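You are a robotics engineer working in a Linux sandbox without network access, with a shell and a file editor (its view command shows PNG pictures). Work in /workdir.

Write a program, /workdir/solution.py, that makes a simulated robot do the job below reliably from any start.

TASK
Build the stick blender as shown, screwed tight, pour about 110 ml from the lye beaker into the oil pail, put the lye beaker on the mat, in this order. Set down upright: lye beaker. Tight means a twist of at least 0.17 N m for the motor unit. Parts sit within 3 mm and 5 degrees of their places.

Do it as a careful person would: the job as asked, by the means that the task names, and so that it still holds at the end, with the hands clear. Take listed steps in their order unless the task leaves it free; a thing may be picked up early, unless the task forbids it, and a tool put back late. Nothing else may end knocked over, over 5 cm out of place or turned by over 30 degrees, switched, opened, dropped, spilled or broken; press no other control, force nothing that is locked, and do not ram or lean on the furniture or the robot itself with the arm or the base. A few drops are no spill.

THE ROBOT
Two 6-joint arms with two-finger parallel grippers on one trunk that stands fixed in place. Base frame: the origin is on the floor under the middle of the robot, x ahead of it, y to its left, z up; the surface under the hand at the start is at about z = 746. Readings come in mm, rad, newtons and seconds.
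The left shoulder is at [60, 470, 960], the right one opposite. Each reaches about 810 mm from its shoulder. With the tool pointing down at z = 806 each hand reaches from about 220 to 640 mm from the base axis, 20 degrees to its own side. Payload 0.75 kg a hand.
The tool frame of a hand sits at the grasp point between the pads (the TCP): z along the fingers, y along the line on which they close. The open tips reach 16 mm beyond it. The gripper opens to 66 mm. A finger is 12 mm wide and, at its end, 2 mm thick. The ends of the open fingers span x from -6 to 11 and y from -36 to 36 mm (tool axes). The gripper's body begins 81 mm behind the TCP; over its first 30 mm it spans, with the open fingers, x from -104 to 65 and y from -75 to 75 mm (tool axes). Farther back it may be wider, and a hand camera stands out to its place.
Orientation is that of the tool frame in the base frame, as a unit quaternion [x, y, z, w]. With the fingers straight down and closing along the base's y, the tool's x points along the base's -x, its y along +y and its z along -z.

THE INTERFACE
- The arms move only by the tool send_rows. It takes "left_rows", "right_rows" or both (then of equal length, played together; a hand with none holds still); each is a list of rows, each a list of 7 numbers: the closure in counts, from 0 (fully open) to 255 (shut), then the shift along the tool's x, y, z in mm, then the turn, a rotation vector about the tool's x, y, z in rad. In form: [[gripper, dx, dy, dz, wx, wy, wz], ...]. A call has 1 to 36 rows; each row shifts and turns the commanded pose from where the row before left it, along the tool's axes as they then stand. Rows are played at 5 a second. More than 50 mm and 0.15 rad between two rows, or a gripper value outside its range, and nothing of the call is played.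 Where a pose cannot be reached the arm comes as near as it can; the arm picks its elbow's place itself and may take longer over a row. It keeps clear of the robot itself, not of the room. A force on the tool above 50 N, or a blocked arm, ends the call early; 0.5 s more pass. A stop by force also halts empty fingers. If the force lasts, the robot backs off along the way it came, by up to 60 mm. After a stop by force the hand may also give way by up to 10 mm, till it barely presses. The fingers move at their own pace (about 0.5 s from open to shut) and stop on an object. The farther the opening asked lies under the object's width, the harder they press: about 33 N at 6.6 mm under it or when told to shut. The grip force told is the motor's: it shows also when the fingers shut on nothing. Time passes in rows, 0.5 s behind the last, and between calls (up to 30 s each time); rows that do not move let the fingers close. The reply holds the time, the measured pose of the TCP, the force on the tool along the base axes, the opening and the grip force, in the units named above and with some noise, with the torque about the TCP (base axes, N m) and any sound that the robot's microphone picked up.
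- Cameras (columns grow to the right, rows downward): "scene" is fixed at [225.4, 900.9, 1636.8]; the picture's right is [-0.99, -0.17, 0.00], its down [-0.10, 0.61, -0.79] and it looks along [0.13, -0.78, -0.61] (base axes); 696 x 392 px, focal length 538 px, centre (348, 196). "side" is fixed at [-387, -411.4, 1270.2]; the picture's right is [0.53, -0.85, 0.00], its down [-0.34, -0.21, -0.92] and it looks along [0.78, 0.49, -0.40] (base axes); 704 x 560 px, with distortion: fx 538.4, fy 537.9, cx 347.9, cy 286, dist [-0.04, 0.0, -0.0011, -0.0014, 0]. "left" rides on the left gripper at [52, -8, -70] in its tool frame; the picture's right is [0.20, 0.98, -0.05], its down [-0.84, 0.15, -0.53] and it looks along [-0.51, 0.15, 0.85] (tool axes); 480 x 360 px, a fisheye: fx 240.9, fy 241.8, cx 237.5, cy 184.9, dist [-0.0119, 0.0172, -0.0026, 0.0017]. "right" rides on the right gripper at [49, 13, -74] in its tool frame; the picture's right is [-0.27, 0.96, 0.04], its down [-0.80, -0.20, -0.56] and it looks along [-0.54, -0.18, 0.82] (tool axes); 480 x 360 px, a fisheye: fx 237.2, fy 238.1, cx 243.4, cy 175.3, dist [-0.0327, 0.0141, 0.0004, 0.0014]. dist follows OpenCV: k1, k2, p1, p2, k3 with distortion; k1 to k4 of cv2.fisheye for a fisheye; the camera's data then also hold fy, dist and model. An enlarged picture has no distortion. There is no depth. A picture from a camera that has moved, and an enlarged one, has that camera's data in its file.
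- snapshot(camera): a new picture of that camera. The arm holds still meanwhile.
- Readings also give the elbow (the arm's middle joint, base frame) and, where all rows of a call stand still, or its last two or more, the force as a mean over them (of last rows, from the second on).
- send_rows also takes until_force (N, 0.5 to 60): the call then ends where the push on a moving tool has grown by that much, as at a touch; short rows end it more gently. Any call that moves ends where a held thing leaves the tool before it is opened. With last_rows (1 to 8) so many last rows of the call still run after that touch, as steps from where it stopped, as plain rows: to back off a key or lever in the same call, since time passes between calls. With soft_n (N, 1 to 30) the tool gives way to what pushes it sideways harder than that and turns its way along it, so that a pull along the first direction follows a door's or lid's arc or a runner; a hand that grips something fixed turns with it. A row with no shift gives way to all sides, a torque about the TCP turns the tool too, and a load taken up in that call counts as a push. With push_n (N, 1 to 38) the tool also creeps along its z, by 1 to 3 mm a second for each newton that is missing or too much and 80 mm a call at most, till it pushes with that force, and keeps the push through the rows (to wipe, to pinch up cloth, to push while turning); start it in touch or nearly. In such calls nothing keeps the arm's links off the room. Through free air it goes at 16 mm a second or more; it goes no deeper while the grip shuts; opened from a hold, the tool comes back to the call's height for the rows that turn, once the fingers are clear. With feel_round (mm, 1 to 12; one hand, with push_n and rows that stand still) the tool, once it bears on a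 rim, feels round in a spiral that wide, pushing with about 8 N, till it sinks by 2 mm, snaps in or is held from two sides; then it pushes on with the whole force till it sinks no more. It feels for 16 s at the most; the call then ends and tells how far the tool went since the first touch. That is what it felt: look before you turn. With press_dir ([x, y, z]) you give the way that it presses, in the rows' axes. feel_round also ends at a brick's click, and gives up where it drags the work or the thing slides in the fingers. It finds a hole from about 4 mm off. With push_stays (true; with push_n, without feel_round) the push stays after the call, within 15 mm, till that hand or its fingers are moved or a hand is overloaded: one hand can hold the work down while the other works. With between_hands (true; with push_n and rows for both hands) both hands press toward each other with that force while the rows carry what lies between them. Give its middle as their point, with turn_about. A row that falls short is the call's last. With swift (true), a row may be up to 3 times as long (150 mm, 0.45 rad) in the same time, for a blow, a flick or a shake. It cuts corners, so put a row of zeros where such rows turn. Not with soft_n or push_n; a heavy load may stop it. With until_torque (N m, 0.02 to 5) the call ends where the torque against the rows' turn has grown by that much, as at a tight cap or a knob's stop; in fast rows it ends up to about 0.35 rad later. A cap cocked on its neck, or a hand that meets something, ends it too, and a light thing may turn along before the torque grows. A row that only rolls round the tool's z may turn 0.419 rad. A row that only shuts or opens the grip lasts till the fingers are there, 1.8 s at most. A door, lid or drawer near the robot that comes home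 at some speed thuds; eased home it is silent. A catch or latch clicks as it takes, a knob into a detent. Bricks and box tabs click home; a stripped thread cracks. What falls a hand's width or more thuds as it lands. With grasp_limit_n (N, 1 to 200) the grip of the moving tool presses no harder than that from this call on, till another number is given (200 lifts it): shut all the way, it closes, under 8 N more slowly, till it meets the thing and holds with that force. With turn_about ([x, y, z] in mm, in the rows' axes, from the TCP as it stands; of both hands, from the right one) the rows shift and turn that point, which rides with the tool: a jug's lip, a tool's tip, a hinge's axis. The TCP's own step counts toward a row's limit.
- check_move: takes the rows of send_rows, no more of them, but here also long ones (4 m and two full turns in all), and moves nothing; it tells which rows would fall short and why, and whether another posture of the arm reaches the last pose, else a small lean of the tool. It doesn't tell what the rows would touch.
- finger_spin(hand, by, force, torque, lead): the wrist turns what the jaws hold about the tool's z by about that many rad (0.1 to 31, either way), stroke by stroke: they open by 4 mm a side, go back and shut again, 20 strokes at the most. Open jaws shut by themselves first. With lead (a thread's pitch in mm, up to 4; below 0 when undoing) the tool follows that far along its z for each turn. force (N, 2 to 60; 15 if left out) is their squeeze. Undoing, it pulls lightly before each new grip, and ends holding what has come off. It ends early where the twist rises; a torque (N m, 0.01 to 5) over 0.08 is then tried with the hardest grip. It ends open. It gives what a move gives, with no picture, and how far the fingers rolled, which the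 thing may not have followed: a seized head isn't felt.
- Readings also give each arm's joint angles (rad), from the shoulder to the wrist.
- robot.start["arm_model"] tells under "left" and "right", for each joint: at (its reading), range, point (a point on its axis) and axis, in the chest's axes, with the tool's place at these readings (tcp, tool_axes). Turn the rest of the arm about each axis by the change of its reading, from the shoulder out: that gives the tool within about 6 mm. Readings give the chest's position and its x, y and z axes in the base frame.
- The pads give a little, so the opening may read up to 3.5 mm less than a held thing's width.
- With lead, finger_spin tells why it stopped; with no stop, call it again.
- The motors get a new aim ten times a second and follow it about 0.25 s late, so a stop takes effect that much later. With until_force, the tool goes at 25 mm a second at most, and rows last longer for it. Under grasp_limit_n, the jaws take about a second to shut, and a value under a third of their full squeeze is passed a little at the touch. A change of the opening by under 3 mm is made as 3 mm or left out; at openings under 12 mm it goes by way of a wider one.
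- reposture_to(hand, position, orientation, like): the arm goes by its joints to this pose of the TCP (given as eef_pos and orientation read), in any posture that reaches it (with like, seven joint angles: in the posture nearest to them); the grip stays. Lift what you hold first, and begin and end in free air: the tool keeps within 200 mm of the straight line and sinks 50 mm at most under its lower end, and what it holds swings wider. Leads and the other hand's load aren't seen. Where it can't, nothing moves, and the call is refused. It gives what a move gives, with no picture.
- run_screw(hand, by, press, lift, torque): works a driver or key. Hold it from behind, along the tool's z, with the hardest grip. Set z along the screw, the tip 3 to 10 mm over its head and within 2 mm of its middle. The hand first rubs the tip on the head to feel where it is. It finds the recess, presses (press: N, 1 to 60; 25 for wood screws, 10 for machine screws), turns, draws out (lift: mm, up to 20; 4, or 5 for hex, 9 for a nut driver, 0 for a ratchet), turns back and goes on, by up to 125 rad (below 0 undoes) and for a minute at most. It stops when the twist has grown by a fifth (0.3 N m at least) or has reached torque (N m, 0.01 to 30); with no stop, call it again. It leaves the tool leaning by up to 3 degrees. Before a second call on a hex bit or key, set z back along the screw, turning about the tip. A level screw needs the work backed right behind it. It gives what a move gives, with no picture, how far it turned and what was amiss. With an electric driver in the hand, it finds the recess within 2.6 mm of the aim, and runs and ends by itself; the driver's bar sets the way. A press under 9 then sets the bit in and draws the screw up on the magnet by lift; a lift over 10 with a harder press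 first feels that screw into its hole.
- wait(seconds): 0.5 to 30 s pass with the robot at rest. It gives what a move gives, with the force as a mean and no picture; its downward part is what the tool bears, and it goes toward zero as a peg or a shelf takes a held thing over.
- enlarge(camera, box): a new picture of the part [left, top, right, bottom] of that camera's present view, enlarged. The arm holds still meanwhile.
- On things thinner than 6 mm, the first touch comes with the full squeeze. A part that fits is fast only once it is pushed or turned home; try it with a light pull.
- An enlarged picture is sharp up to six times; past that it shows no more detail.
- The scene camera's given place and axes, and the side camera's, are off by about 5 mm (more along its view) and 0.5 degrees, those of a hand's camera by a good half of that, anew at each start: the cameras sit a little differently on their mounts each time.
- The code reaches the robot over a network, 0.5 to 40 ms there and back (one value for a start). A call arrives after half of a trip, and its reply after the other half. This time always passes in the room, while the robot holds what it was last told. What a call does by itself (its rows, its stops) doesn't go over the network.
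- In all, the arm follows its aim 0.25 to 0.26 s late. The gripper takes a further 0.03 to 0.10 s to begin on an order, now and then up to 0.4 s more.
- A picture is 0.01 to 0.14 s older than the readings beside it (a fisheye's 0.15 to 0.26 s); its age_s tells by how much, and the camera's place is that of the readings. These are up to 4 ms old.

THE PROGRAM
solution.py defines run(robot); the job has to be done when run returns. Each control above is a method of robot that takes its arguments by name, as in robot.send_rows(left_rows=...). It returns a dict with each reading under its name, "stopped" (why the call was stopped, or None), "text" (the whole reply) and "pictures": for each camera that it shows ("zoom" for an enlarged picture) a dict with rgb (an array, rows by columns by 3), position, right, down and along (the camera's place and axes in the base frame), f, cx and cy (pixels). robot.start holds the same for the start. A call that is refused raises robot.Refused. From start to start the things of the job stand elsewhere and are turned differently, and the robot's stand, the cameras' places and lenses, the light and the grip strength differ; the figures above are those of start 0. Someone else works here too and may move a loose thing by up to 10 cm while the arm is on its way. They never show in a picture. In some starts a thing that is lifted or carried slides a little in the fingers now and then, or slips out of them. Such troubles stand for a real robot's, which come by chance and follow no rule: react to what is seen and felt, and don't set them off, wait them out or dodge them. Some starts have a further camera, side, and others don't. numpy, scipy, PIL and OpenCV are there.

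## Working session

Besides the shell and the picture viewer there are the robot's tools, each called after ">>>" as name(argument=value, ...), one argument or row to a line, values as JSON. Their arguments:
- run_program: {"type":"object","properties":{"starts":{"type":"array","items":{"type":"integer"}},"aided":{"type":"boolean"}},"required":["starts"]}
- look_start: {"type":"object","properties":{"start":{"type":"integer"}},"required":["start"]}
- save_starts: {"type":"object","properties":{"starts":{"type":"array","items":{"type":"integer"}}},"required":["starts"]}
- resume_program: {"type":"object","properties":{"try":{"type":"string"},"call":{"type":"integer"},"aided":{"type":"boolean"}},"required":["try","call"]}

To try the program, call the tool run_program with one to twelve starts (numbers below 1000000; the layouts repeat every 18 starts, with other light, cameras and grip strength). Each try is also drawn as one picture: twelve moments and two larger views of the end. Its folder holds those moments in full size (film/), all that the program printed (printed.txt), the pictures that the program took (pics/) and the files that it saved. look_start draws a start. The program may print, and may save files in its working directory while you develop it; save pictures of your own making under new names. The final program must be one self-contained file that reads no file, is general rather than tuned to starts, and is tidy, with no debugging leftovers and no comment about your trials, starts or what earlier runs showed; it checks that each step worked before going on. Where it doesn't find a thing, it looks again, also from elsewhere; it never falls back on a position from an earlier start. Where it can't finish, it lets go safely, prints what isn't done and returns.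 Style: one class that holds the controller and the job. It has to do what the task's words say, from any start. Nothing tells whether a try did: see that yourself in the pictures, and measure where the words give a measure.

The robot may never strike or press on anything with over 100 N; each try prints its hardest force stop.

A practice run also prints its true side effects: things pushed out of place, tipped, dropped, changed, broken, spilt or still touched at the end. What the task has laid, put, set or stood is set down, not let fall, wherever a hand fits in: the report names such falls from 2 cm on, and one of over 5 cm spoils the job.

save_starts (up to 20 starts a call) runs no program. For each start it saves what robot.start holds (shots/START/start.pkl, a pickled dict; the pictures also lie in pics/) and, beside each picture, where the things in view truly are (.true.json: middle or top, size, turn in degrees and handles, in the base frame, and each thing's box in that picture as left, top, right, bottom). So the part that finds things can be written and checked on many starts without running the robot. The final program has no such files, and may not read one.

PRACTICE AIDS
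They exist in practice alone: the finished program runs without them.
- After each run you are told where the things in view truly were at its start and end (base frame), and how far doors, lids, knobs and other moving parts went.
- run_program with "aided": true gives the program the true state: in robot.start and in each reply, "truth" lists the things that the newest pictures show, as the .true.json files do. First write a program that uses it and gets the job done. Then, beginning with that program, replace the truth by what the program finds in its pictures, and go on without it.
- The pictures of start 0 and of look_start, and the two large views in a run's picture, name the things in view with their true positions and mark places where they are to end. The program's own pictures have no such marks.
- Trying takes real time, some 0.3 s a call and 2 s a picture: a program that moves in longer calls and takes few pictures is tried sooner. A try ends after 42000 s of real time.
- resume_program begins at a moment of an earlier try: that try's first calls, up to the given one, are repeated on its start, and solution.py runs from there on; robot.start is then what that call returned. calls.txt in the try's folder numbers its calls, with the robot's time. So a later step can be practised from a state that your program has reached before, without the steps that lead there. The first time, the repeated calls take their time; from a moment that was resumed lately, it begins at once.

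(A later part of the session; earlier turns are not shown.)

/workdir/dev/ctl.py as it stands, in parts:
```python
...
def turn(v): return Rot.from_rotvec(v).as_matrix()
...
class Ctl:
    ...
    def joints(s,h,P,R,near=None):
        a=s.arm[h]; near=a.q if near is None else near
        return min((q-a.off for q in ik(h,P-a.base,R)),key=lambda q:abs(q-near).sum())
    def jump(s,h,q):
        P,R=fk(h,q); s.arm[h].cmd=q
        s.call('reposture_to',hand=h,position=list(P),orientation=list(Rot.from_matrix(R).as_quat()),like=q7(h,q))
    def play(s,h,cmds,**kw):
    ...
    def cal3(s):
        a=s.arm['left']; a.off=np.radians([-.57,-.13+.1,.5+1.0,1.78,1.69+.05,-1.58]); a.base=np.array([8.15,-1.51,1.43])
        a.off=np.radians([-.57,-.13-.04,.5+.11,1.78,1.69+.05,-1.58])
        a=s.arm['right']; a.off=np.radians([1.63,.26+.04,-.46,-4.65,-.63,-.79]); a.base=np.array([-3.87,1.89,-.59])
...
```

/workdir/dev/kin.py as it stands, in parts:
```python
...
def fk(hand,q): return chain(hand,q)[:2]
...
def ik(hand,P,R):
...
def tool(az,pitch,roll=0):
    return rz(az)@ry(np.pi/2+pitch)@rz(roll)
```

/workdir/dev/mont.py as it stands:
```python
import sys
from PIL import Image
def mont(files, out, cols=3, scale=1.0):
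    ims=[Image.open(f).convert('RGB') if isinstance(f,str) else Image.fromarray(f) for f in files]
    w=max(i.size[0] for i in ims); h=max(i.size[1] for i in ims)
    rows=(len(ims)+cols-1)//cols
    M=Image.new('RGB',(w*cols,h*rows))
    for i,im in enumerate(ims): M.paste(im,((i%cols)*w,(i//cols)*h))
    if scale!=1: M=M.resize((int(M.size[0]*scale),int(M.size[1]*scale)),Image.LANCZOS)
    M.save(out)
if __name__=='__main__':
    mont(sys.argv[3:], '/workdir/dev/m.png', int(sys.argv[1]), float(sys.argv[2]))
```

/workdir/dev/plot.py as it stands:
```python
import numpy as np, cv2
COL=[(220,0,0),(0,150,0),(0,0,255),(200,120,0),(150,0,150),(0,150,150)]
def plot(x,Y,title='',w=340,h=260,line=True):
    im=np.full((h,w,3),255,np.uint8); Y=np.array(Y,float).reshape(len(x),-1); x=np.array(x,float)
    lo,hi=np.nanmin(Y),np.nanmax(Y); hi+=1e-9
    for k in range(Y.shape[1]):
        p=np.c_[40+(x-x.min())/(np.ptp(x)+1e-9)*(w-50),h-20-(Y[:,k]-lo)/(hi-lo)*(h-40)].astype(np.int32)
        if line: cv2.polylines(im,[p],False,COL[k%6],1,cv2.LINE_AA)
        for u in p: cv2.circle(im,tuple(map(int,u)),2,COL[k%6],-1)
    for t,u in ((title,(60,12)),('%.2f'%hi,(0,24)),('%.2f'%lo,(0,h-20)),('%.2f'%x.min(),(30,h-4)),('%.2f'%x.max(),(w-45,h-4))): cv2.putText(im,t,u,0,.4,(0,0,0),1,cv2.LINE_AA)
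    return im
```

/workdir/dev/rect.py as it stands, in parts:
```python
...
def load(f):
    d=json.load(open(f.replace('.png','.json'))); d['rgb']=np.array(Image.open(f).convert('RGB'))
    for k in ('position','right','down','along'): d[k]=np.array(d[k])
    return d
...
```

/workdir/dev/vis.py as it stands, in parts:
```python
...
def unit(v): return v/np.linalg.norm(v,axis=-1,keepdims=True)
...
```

View /workdir/dev/m.png

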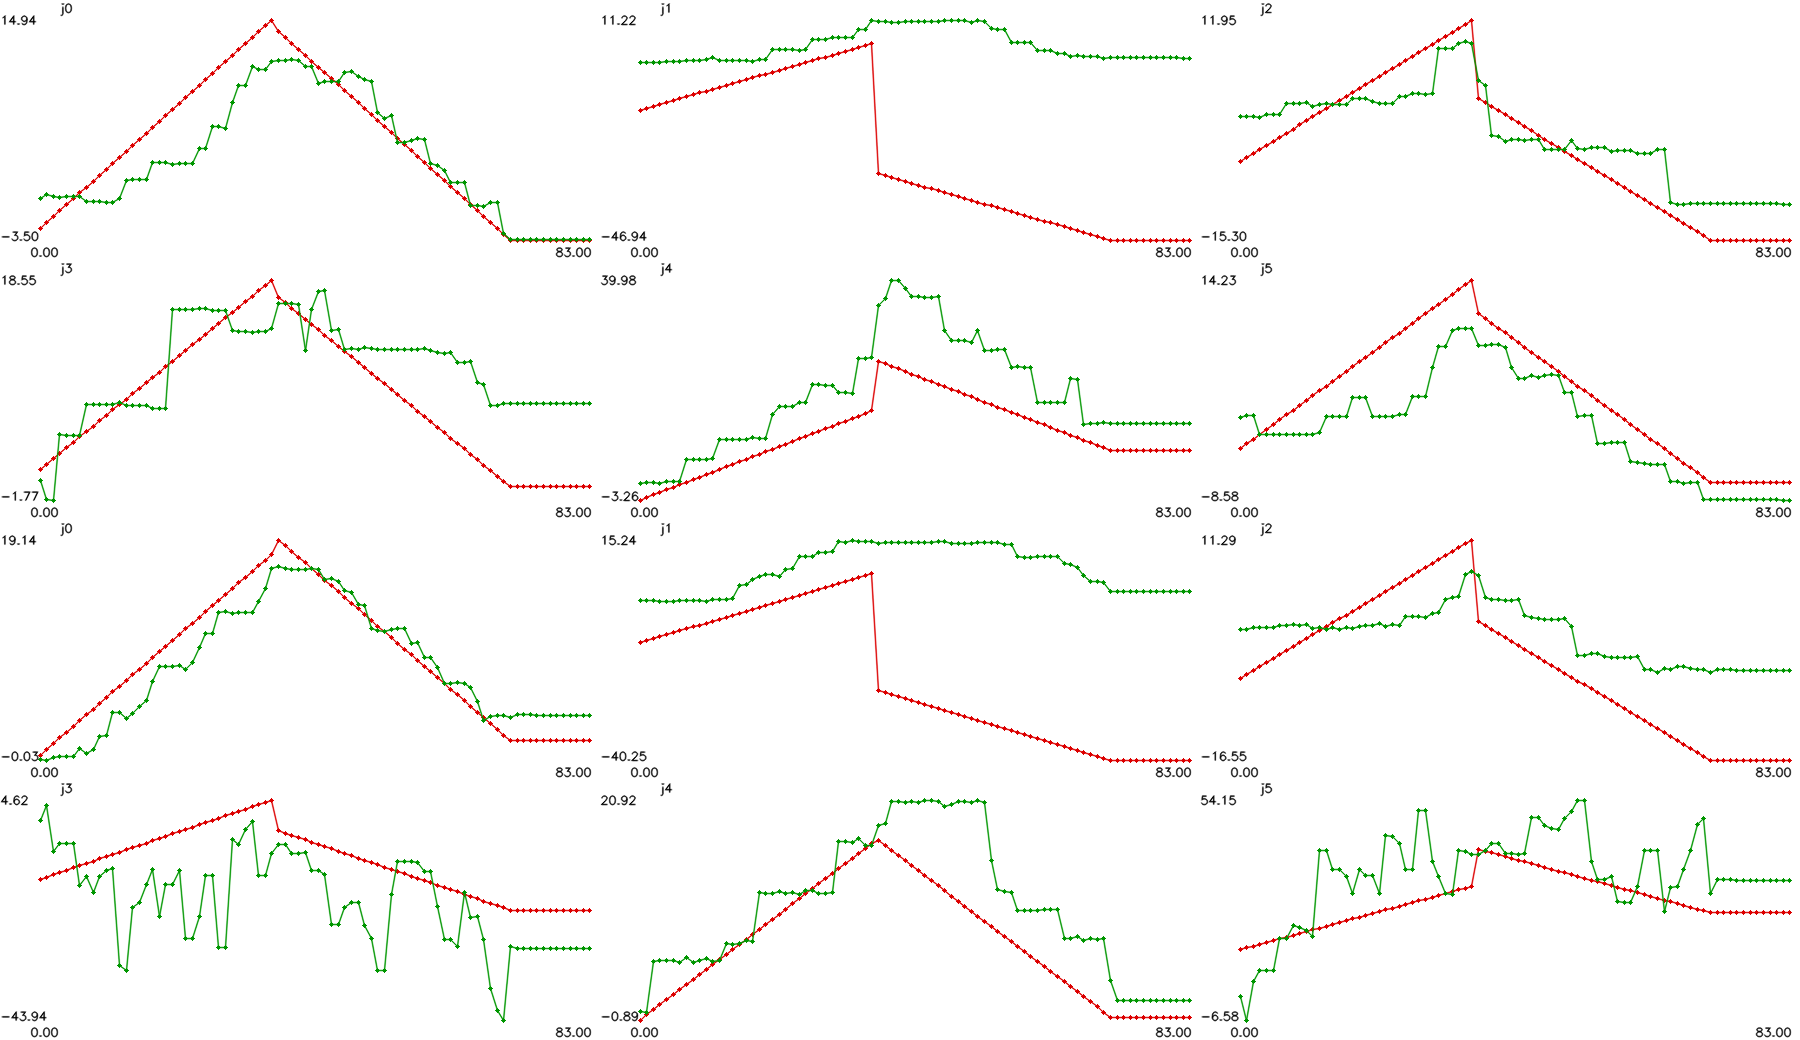

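```bash
cd /workdir/dev; cat > t4.py <<'EOF'
from off import *
from plot import plot
o=np.array(pickle.load(open('../runs/007_start3/out.pkl','rb'))); h='left'
def rnd(x,s): return np.round(x/s)*s
def axes(R,i,j,s):
    a=unit(rnd(R[:,i],s)); b=rnd(R[:,j],s); b=unit(b-a*(a@b)); M=np.zeros((3,3)); M[:,i]=a; M[:,j]=b; k=3-i-j; M[:,k]=np.cross(M[:,(k+1)%3],M[:,(k+2)%3]); return M
H={'none':lambda R:R}
for s in (.01,.005,.002,.001):
    H[f'quat{s}']=lambda R,s=s:Rot.from_quat(rnd(Rot.from_matrix(R).as_quat(),s)).as_matrix()
    H[f'rv{s}']=lambda R,s=s:turn(rnd(Rot.from_matrix(R).as_rotvec(),s))
    for i,j in ((2,0),(2,1)): H[f'ax{i}{j}{s}']=lambda R,s=s,i=i,j=j:axes(R,i,j,s)
for s in (.01,np.pi/180,np.pi/360,np.pi/1800):
    for e in ('xyz','XYZ','ZYZ'): H[f'eul{e}{s:.4f}']=lambda R,s=s,e=e:Rot.from_euler(e,rnd(Rot.from_matrix(R).as_euler(e),s)).as_matrix()
part=o[84:156]; y=part[:,1,3]-part[:,1,5]; res=[]
for n,f in H.items():
    for ps in (1e-6,.5,1,2):
        Q=np.array([min(kin.ik(h,rnd(kin.fk(h,c)[0],ps),f(kin.fk(h,c)[1])),key=lambda q:abs(q-c).sum()) for c in part[:,0]])
        res.append((np.corrcoef(np.diff(Q[:,3]-Q[:,5])+1e-9*np.random.randn(71),np.diff(y))[0,1],n,ps))
print(sorted(res)[-5:])
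ims=[]
for part in (o[:84],o[84:]):
    P=np.array([[kin.fk(h,q)[0] for q in x] for x in part]); R0=kin.fk(h,part[0,0])[1]
    A=np.array([[Rot.from_matrix(R0.T@kin.fk(h,q)[1]).as_rotvec()*1e3 for q in x] for x in part])
    for j in range(3): ims.append(plot(np.arange(84),P[:,:,j],f'p{j}',w=600,h=200))
    for j in range(3): ims.append(plot(np.arange(84),A[:,:,j],f'r{j}',w=600,h=200))
mont(ims,'m.png',3)
EOF
python3 t4.py
```

```text
[(np.float64(0.3091529311340795), 'ax200.01', 1), (np.float64(0.36458683724171453), 'ax200.01', 0.5), (np.float64(0.3670031819778034), 'ax210.01', 0.5), (np.float64(0.3722914981640181), 'ax210.01', 1e-06), (np.float64(0.372690570563329), 'ax200.01', 1e-06)]
```

View /workdir/dev/m.png

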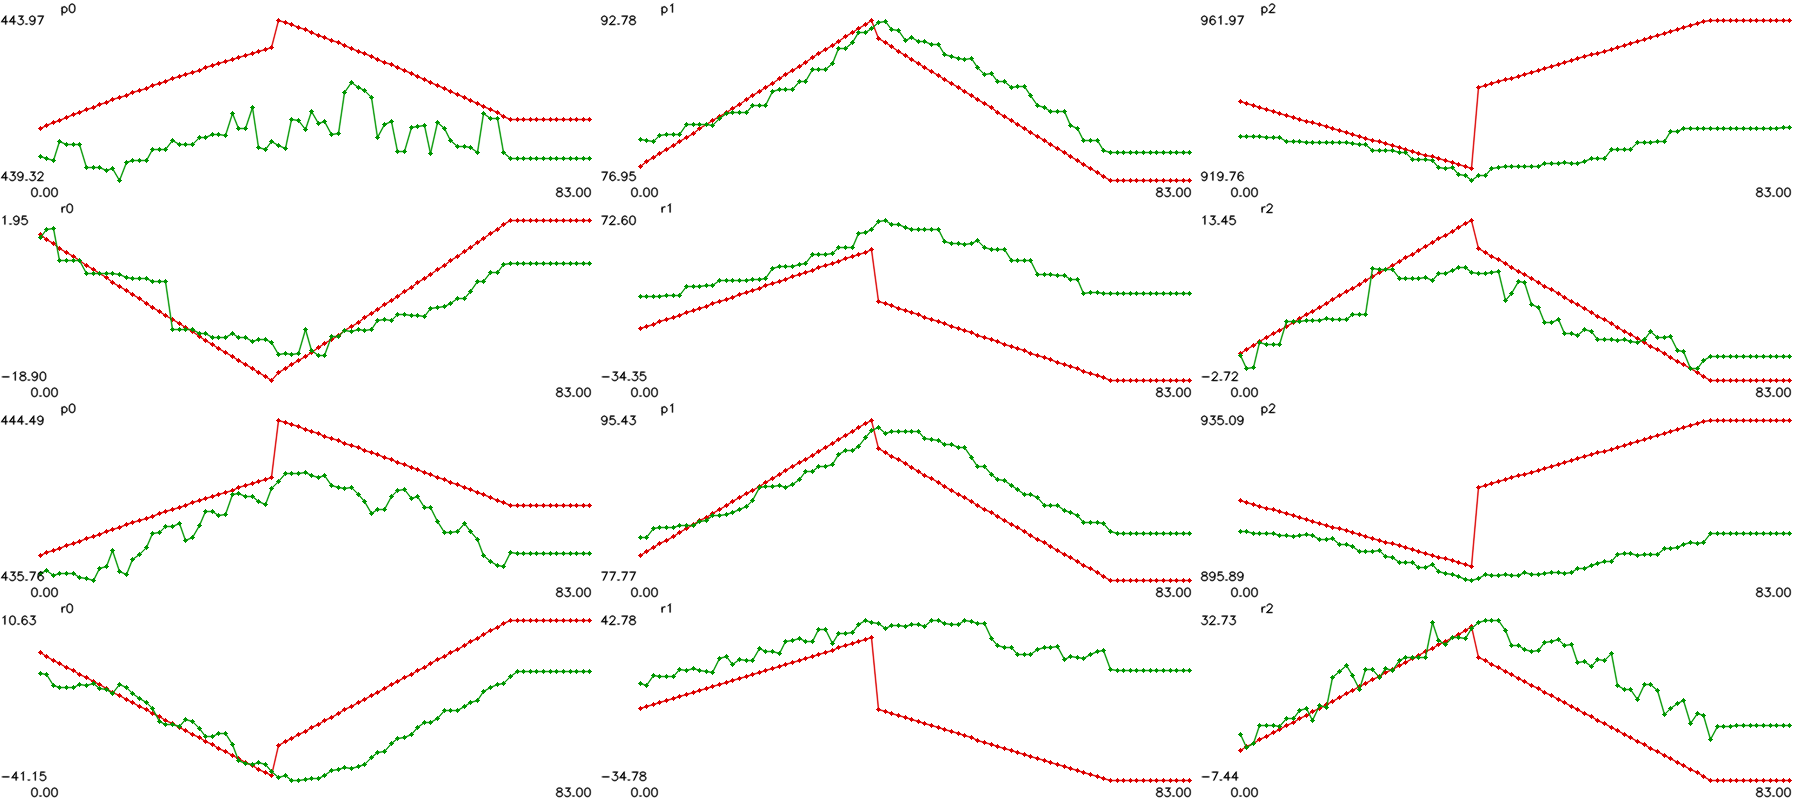

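```bash
cd /workdir; cat > dev/e5.py <<'EOF'
def job(c):
    c.cal3(); h='left'; a=c.arm[h]
    c.jump('right',ik('right',np.array([330,-480,1100.]),tool(0,1.0))[0])
    out={}
    q=c.joints(h,np.array([442,83,930.]),tool(-0.5,0.75)); c.jump(h,q); d=np.array([.02,.06,.04,.03,.03,.03])
    def rec(n): out.setdefault(n,[]).append((a.cmd,a.q))
    for k in range(12): c.play(h,[q-d]); c.play(h,[q-d/2,q]); rec('repeat rows')
    for k in range(12): c.jump(h,q-d); c.jump(h,q); rec('repeat jump')
    for k in range(12): c.play(h,[a.cmd+1e-6]); rec('tiny')
    for k in range(40): c.jump(h,a.cmd+.0005); rec('jump ramp')
    for name,dp,dr in (('x',[.25,0,0],[0,0,0]),('rz',[0,0,0],[0,0,.001]),):
        for k in range(40):
            P,R=fk(h,a.cmd); c.play(h,[min(ik(h,P+dp,turn(dr)@R),key=lambda q:abs(q-a.cmd).sum())]); rec(name)
    pickle.dump(out,open('out.pkl','wb'))
EOF
cat dev/kin.py dev/ctl.py dev/e5.py > solution.py
```

```text
(no output)
```

>>> run_program(
  starts=[3],
  aided=true,
)

```text
start 3: the program ran to its end; ended at 146 s after 182 calls; force stops 0; side effects: none; picture: runs/008_start3/film.png
truly, at the start (base frame, mm): beater rod middle [270.0, 382.0, 822.0], turned 62.0 degrees; blender shaft middle [263.0, 10.0, 819.0], turned -174.0 degrees; drive coupling middle [425.0, 392.0, 759.0], turned 95.0 degrees; motor unit middle [454.0, 273.0, 776.0], turned -17.0 degrees; battery pack middle [300.0, 90.0, 773.0], turned -52.0 degrees; lye beaker middle [345.0, -174.0, 797.0], turned 52.0 degrees; oil pail middle [483.0, -119.0, 797.0], turned 90.0 degrees; mat top [520.0, -259.0, 752.0], turned -80.0 degrees
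truly, at the end (base frame, mm): beater rod middle [270.0, 382.0, 822.0], turned 62.0 degrees; blender shaft middle [263.0, 10.0, 819.0], turned -174.0 degrees; drive coupling middle [425.0, 392.0, 759.0], turned 95.0 degrees; motor unit middle [454.0, 273.0, 776.0], turned -17.0 degrees; battery pack middle [300.0, 90.0, 773.0], turned -52.0 degrees; lye beaker middle [345.0, -174.0, 797.0], turned 52.0 degrees; oil pail middle [483.0, -119.0, 797.0], turned 90.0 degrees; mat top [520.0, -259.0, 752.0], turned -80.0 degrees; leaflet middle [740.0, 91.0, 878.0], turned -73.0 degrees
```

```bash
cd /workdir/dev; cat ../runs/008_start3/log.txt | head; python3 - <<'EOF'
from off import *
from plot import plot
O=pickle.load(open('../runs/008_start3/out.pkl','rb')); ims=[]
for n,o in O.items():
    o=np.array(o); P=np.array([kin.fk('left',q)[0] for q in o[:,1]])
    if len(o)==12: print(n,(o[:,1]*1e3).std(0),P.std(0)); continue
    for j in range(6): ims.append(plot(np.arange(len(o)),(o[:,:,j]-o[0,1,j])*1e3,f'{n} j{j}',w=320,h=200))
mont(ims,'m.png',6)
EOF
```

```text
repeat rows [ 3.01  1.95  3.9  10.07  3.12 12.93] [1.05 0.89 0.89]
repeat jump [ 0.71  0.69  2.29 10.82  2.09 11.07] [0.27 0.21 0.29]
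tiny [0.01 0.18 0.4  0.06 0.07 0.02] [0.07 0.08 0.06]
```

View /workdir/dev/m.png

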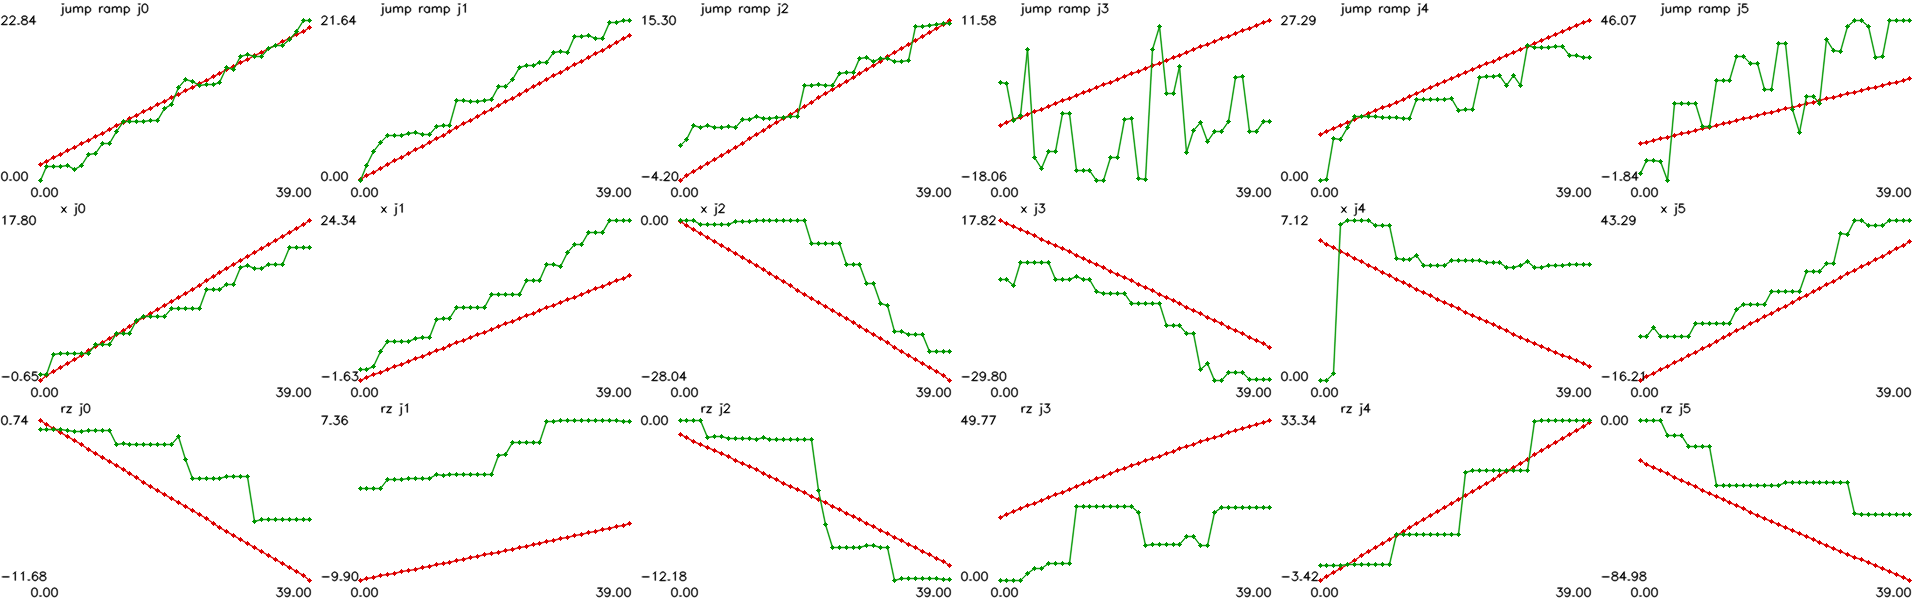

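```bash
cd /workdir && ls -la . dev && cat dev/kin.py dev/ctl.py
```

```text
.:
total 44
drwxr-xr-x  7 agent agent 4096 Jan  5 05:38 .
drwxr-xr-x 22 root  root  4096 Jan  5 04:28 ..
drwxr-xr-x  2 agent agent 4096 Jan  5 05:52 dev
drwxr-xr-x  2 agent agent 4096 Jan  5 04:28 pics
drwxr-xr-x 11 agent agent 4096 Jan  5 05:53 runs
drwxr-xr-x 22 agent agent 4096 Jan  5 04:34 shots
-rw-r--r--  1 agent agent 8253 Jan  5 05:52 solution.py
drwxr-xr-x  3 agent agent 4096 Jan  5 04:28 start0

dev:
total 19380
drwxr-xr-x 2 agent agent    4096 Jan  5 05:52 .
drwxr-xr-x 7 agent agent    4096 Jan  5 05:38 ..
-rw-r--r-- 1 agent agent    4393 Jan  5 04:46 ba.py
-rw-r--r-- 1 agent agent    1510 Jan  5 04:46 ba1.py
-rw-r--r-- 1 agent agent    2363 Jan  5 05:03 ba2.py
-rw-r--r-- 1 agent agent    1096 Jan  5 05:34 ba3.py
-rw-r--r-- 1 agent agent    1085 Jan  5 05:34 ba4.py
-rw-r--r-- 1 agent agent    5565 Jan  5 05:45 ctl.py
-rw-r--r-- 1 agent agent    2395 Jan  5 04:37 e1.py
-rw-r--r-- 1 agent agent    1981 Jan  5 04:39 e2.py
-rw-r--r-- 1 agent agent     974 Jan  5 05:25 e3.py
-rw-r--r-- 1 agent agent     672 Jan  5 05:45 e4.py
-rw-r--r-- 1 agent agent     832 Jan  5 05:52 e5.py
-rw-r--r-- 1 agent agent    1179 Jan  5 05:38 ffit.py
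-rw-r--r-- 1 agent agent    1789 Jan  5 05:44 ffit2.py
-rw-r--r-- 1 agent agent  135134 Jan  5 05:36 h12.pkl
-rw-r--r-- 1 agent agent  135968 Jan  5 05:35 h15.pkl
-rw-r--r-- 1 agent agent  135830 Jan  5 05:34 h3.pkl
-rw-r--r-- 1 agent agent    1840 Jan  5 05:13 kfit.py
-rw-r--r-- 1 agent agent    1451 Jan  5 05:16 kfit2.py
-rw-r--r-- 1 agent agent    1966 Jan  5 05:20 kfit3.py
-rw-r--r-- 1 agent agent    1272 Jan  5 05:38 kfit4.py
-rw-r--r-- 1 agent agent    1856 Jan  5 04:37 kin.py
-rw-r--r-- 1 agent agent  112859 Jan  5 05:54 m.png
-rw-r--r-- 1 agent agent 2331817 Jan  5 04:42 m2.png
-rw-r--r-- 1 agent agent 3463388 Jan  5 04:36 m_scene0.png
-rw-r--r-- 1 agent agent 3386682 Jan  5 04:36 m_scene1.png
-rw-r--r-- 1 agent agent 4902013 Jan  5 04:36 m_side0.png
-rw-r--r-- 1 agent agent 4730175 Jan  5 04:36 m_side1.png
-rw-r--r-- 1 agent agent     590 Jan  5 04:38 mont.py
-rw-r--r-- 1 agent agent    1499 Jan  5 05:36 o12.txt
-rw-r--r-- 1 agent agent    1499 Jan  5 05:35 o15.txt
-rw-r--r-- 1 agent agent    1511 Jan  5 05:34 o3.txt
-rw-r--r-- 1 agent agent    1984 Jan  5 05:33 off.py
-rw-r--r-- 1 agent agent    1306 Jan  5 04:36 overview.py
-rw-r--r-- 1 agent agent     747 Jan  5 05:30 plot.py
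-rw-r--r-- 1 agent agent    1309 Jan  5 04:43 rect.py
-rw-r--r-- 1 agent agent  295225 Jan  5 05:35 sweep.pkl
-rw-r--r-- 1 agent agent     598 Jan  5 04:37 t1.py
-rw-r--r-- 1 agent agent    1072 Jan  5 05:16 t2.py
-rw-r--r-- 1 agent agent     511 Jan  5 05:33 t3.py
-rw-r--r-- 1 agent agent    1587 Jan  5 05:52 t4.py
-rw-r--r-- 1 agent agent    6781 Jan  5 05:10 vis.py
-rw-r--r-- 1 agent agent    4813 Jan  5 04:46 w12.pkl
-rw-r--r-- 1 agent agent    4813 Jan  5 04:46 w15.pkl
-rw-r--r-- 1 agent agent    4813 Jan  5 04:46 w3.pkl
-rw-r--r-- 1 agent agent    4918 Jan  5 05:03 wb12.pkl
-rw-r--r-- 1 agent agent    4918 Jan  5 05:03 wb15.pkl
-rw-r--r-- 1 agent agent    4918 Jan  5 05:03 wb3.pkl
import numpy as np, pickle, time
from scipy.spatial.transform import Rotation as Rot
SIDE = {'left': 1.0, 'right': -1.0}
UP, FORE, HAND, KINK = 305.85, 300.0, 199.7, 0.19595
def rx(a): c,s=np.cos(a),np.sin(a); return np.array([[1,0,0],[0,c,-s],[0,s,c]])
def ry(a): c,s=np.cos(a),np.sin(a); return np.array([[c,0,s],[0,1,0],[-s,0,c]])
def rz(a): c,s=np.cos(a),np.sin(a); return np.array([[c,-s,0],[s,c,0],[0,0,1]])
def q6(hand, q7):
    m = -SIDE[hand]
    return np.array([m*q7[0], q7[1], q7[3], m*q7[4], q7[5], m*q7[6]])
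def q7(hand, q):
    m = -SIDE[hand]
    return [float(v) for v in (m*q[0], q[1], 0, q[2], m*q[3], q[4], m*q[5])]
def chain(hand, q):
    S = np.array([60, 470*SIDE[hand], 960.])
    R0 = rz(q[0]); R1 = R0@ry(q[1]+KINK); E = S + R1[:,2]*UP
    R2 = R0@ry(q[1]+q[2]); W = E + R2[:,2]*FORE
    R3 = R2@rz(q[3]); R4 = R3@ry(q[4]); R5 = R4@rz(q[5])
    P = W + R5[:,2]*HAND
    return P, R5, np.array([S,S,E,W,W,W]), np.array([[0,0,1.],R0[:,1],R0[:,1],R2[:,2],R3[:,1],R4[:,2]])
def fk(hand,q): return chain(hand,q)[:2]
LO = np.array([-3.05,-1.815,0.035,-3.05,-1.83,-3.05]); HI = np.array([3.05,1.2217,3.1,3.05,2.199,3.05])
def ik(hand,P,R):
    S = np.array([60, 470*SIDE[hand], 960.])
    W = P - R[:,2]*HAND - S
    d = np.linalg.norm(W)
    c = (d*d-UP*UP-FORE*FORE)/(2*UP*FORE)
    if abs(c)>1: return []
    b = np.arccos(c); q0 = np.arctan2(W[1],W[0])
    q1 = np.arctan2(np.hypot(W[0],W[1]),W[2]) - np.arctan2(FORE*np.sin(b),UP+FORE*np.cos(b)) - KINK
    q2 = b+KINK
    M = (rz(q0)@ry(q1+q2)).T@R
    out=[]
    for s in (1,-1):
        q4 = s*np.arccos(np.clip(M[2,2],-1,1)); q3=np.arctan2(s*M[1,2],s*M[0,2]); q5=np.arctan2(s*M[2,1],-s*M[2,0])
        q=np.array([q0,q1,q2,q3,q4,q5])
        if (q>=LO).all() and (q<=HI).all(): out.append(q)
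    return out
def tool(az,pitch,roll=0):
    return rz(az)@ry(np.pi/2+pitch)@rz(roll)
from types import SimpleNamespace as NS
def turn(v): return Rot.from_rotvec(v).as_matrix()
def rotvec(R): return Rot.from_matrix(R).as_rotvec()
def grav(h,q):
    P,R,pts,ax=chain(h,q); t=np.zeros(6)
    for m,c,k in [(0.8,pts[1]+.65*(pts[2]-pts[1]),2),(0.75,pts[2]+.6*(pts[3]-pts[2]),3),(0.75,pts[3]+R@[-15,0,85],6)]:
        t[:k]+=(ax[:k]*np.cross(c-pts[:k],[0,0,-m*9.81e-3])).sum(1)
    return t
def jac(h,q):
    P,R,pts,ax=chain(h,q); return np.vstack([np.cross(ax,P-pts).T,ax.T])
SOFT=np.array([5,3.7,1.6,12,8,10])*1e-3; DRY=np.array([3.5,11.5,7,3,4,4.5])*1e-3; LOADED=np.array([0,1.2,0,0,0,0])*1e-3
class Ctl:
    def __init__(s,robot):
        s.robot=robot; s.n=0; s.f=open('log.txt','w'); s.log=[]
        s.arm={h:NS(q=None,cmd=None,grip=0,off=np.zeros(6),base=np.zeros(3),bias=np.zeros((2,6)),way=np.ones(6)) for h in SIDE}
        s.read(robot.start if 'left_eef_pos' in robot.start else robot.wait(seconds=.5))
    def say(s,*a): print(s.n,*a,file=s.f,flush=True)
    def read(s,r):
        s.r=r
        for h,a in s.arm.items():
            q=q6(h,r[h+'_joint angles']); P,R=fk(h,q)
            w=np.array([1/.1]*3+[1/.001]*3); J=jac(h,q)*w[:,None]
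            e=np.r_[r[h+'_eef_pos']-P,rotvec(Rot.from_quat(r[h+'_orientation']).as_matrix()@R.T)]*w
            a.q=q+np.linalg.solve(J.T@J+np.eye(6)/.0004**2,J.T@e); a.gap=r[h+'_finger_gap']; a.force=np.array(r[h+'_contact_force'])
    def call(s,name,**kw):
        r=getattr(s.robot,name)(**kw); s.n+=1
        if 'left_eef_pos' in r: s.read(r)
        s.log.append((s.n,name,kw,{k:v for k,v in r.items() if k!='pictures'},{h:(a.q,a.cmd) for h,a in s.arm.items()}))
        extra=[l for l in r['text'].split('\n') if not l.startswith(('t:','left_','right_','chest','left joints','right joints','taken')) and 'times; it has' not in l]
        if r['stopped'] or extra: s.say('   !!',name,r['stopped'],extra)
        return r
    def pose(s,h,q=None):
        a=s.arm[h]; P,R=fk(h,(a.q if q is None else q)+a.off); return P+a.base,R
    def joints(s,h,P,R,near=None):
        a=s.arm[h]; near=a.q if near is None else near
        return min((q-a.off for q in ik(h,P-a.base,R)),key=lambda q:abs(q-near).sum())
    def jump(s,h,q):
        P,R=fk(h,q); s.arm[h].cmd=q
        s.call('reposture_to',hand=h,position=list(P),orientation=list(Rot.from_matrix(R).as_quat()),like=q7(h,q))
    def play(s,h,cmds,**kw):
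        a=s.arm[h]; rows=[]; P,R=fk(h,a.cmd)
        for c in cmds:
            P1,R1=fk(h,c); n=int(max(np.linalg.norm(P1-P)/40,np.linalg.norm(rotvec(R.T@R1))/.12))+1
            for k in range(1,n+1):
                P1,R1=fk(h,a.cmd+(c-a.cmd)*k/n); rows.append([a.grip,*(R.T@(P1-P)).tolist(),*rotvec(R.T@R1).tolist()]); P,R=P1,R1
            a.cmd=c
        for i in range(0,len(rows),36): r=s.call('send_rows',**{h+'_rows':rows[i:i+36]},**kw)
        return r
    def lead(s,h,q,way):
        t=grav(h,q); return -SOFT*t+way*(DRY+LOADED*abs(t))+np.where(way>0,*s.arm[h].bias)
    def follow(s,h,path,learn=True,rest=2,extra=0):
        a=s.arm[h]; q=q0=a.q; cmds=[]; way=a.way
        for q1 in path:
            new=np.where(abs(q1-q)>3e-4,np.sign(q1-q),way)
            if not cmds and (new!=way).any(): cmds.append(np.where(new!=way,q+s.lead(h,q,new)-new*.002+extra,a.cmd))
            way=new; cmds.append(q1+s.lead(h,q1,way)+extra); q=q1
        a.way=way; r=s.play(h,cmds+cmds[-1:]*rest)
        if learn:
            a.bias[(way<0).astype(int),np.arange(6)]+=.7*(q-a.q)
        return r
    def line(s,h,P,R,step=15,**kw):
        P0,R0=s.pose(h); w=rotvec(R@R0.T); n=int(max(np.linalg.norm(P-P0)/step,np.linalg.norm(w)/(step/200)))+1
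        path=[s.arm[h].q]
        for k in range(1,n+1): path.append(s.joints(h,P0+(P-P0)*k/n,turn(w*k/n)@R0,path[-1]))
        return s.follow(h,path[1:],**kw)
    def err(s,h,P,R):
        P0,R0=s.pose(h); return P0-P,np.degrees(rotvec(R0@R.T))
    def settle(s,h,P,R,tol=.3,n=6,verbose=False):
        for k in range(n):
            e=s.err(h,P,R)
            if verbose: s.say('  settle',*e,(s.arm[h].q-s.joints(h,P,R))*1e3)
            if np.linalg.norm(e[0])<tol and np.linalg.norm(e[1])<tol: break
            s.line(h,P,R)
        return k
    def grip(s,h,g,**kw):
        s.arm[h].grip=g; return s.play(h,[s.arm[h].cmd]*2,**kw)
    def truth(s,*names):
        T={}
        for c in ('scene','side'):
            T.update({t['name']:t for t in s.call('snapshot',camera=c)['truth']})
            if all(n in T for n in names) and names: break
        for n in names: s.say('  truth',T.get(n))
        return T
    def zoom(s,cam,X,size):
        c=s.call('snapshot',camera=cam)['pictures'][cam]; p=np.array(X)-c['position']; y=np.array([p@c['right'],p@c['down'],p@c['along']])
        r=np.hypot(*y[:2]); u=y[:2]*(np.arctan2(r,y[2])/r if c.get('model')=='fisheye' else 1/y[2])*c['f']+[c['cx'],c['cy']]; w=size/2*c['f']/np.linalg.norm(p)
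        H,W=c['rgb'].shape[:2]
        try: s.call('enlarge',camera=cam,box=np.clip([*(u-w),*(u+w)],0,[W,H,W,H]).tolist()); s.say('  zoom',cam)
        except s.robot.Refused as e: s.say('  zoom refused',cam)
    def cal3(s):
        a=s.arm['left']; a.off=np.radians([-.57,-.13+.1,.5+1.0,1.78,1.69+.05,-1.58]); a.base=np.array([8.15,-1.51,1.43])
        a.off=np.radians([-.57,-.13-.04,.5+.11,1.78,1.69+.05,-1.58])
        a=s.arm['right']; a.off=np.radians([1.63,.26+.04,-.46,-4.65,-.63,-.79]); a.base=np.array([-3.87,1.89,-.59])
np.set_printoptions(precision=2,suppress=True,linewidth=200)
def run(robot):
    c=Ctl(robot)
    try: job(c)
    finally: pickle.dump(c.log,open('log.pkl','wb'))
```

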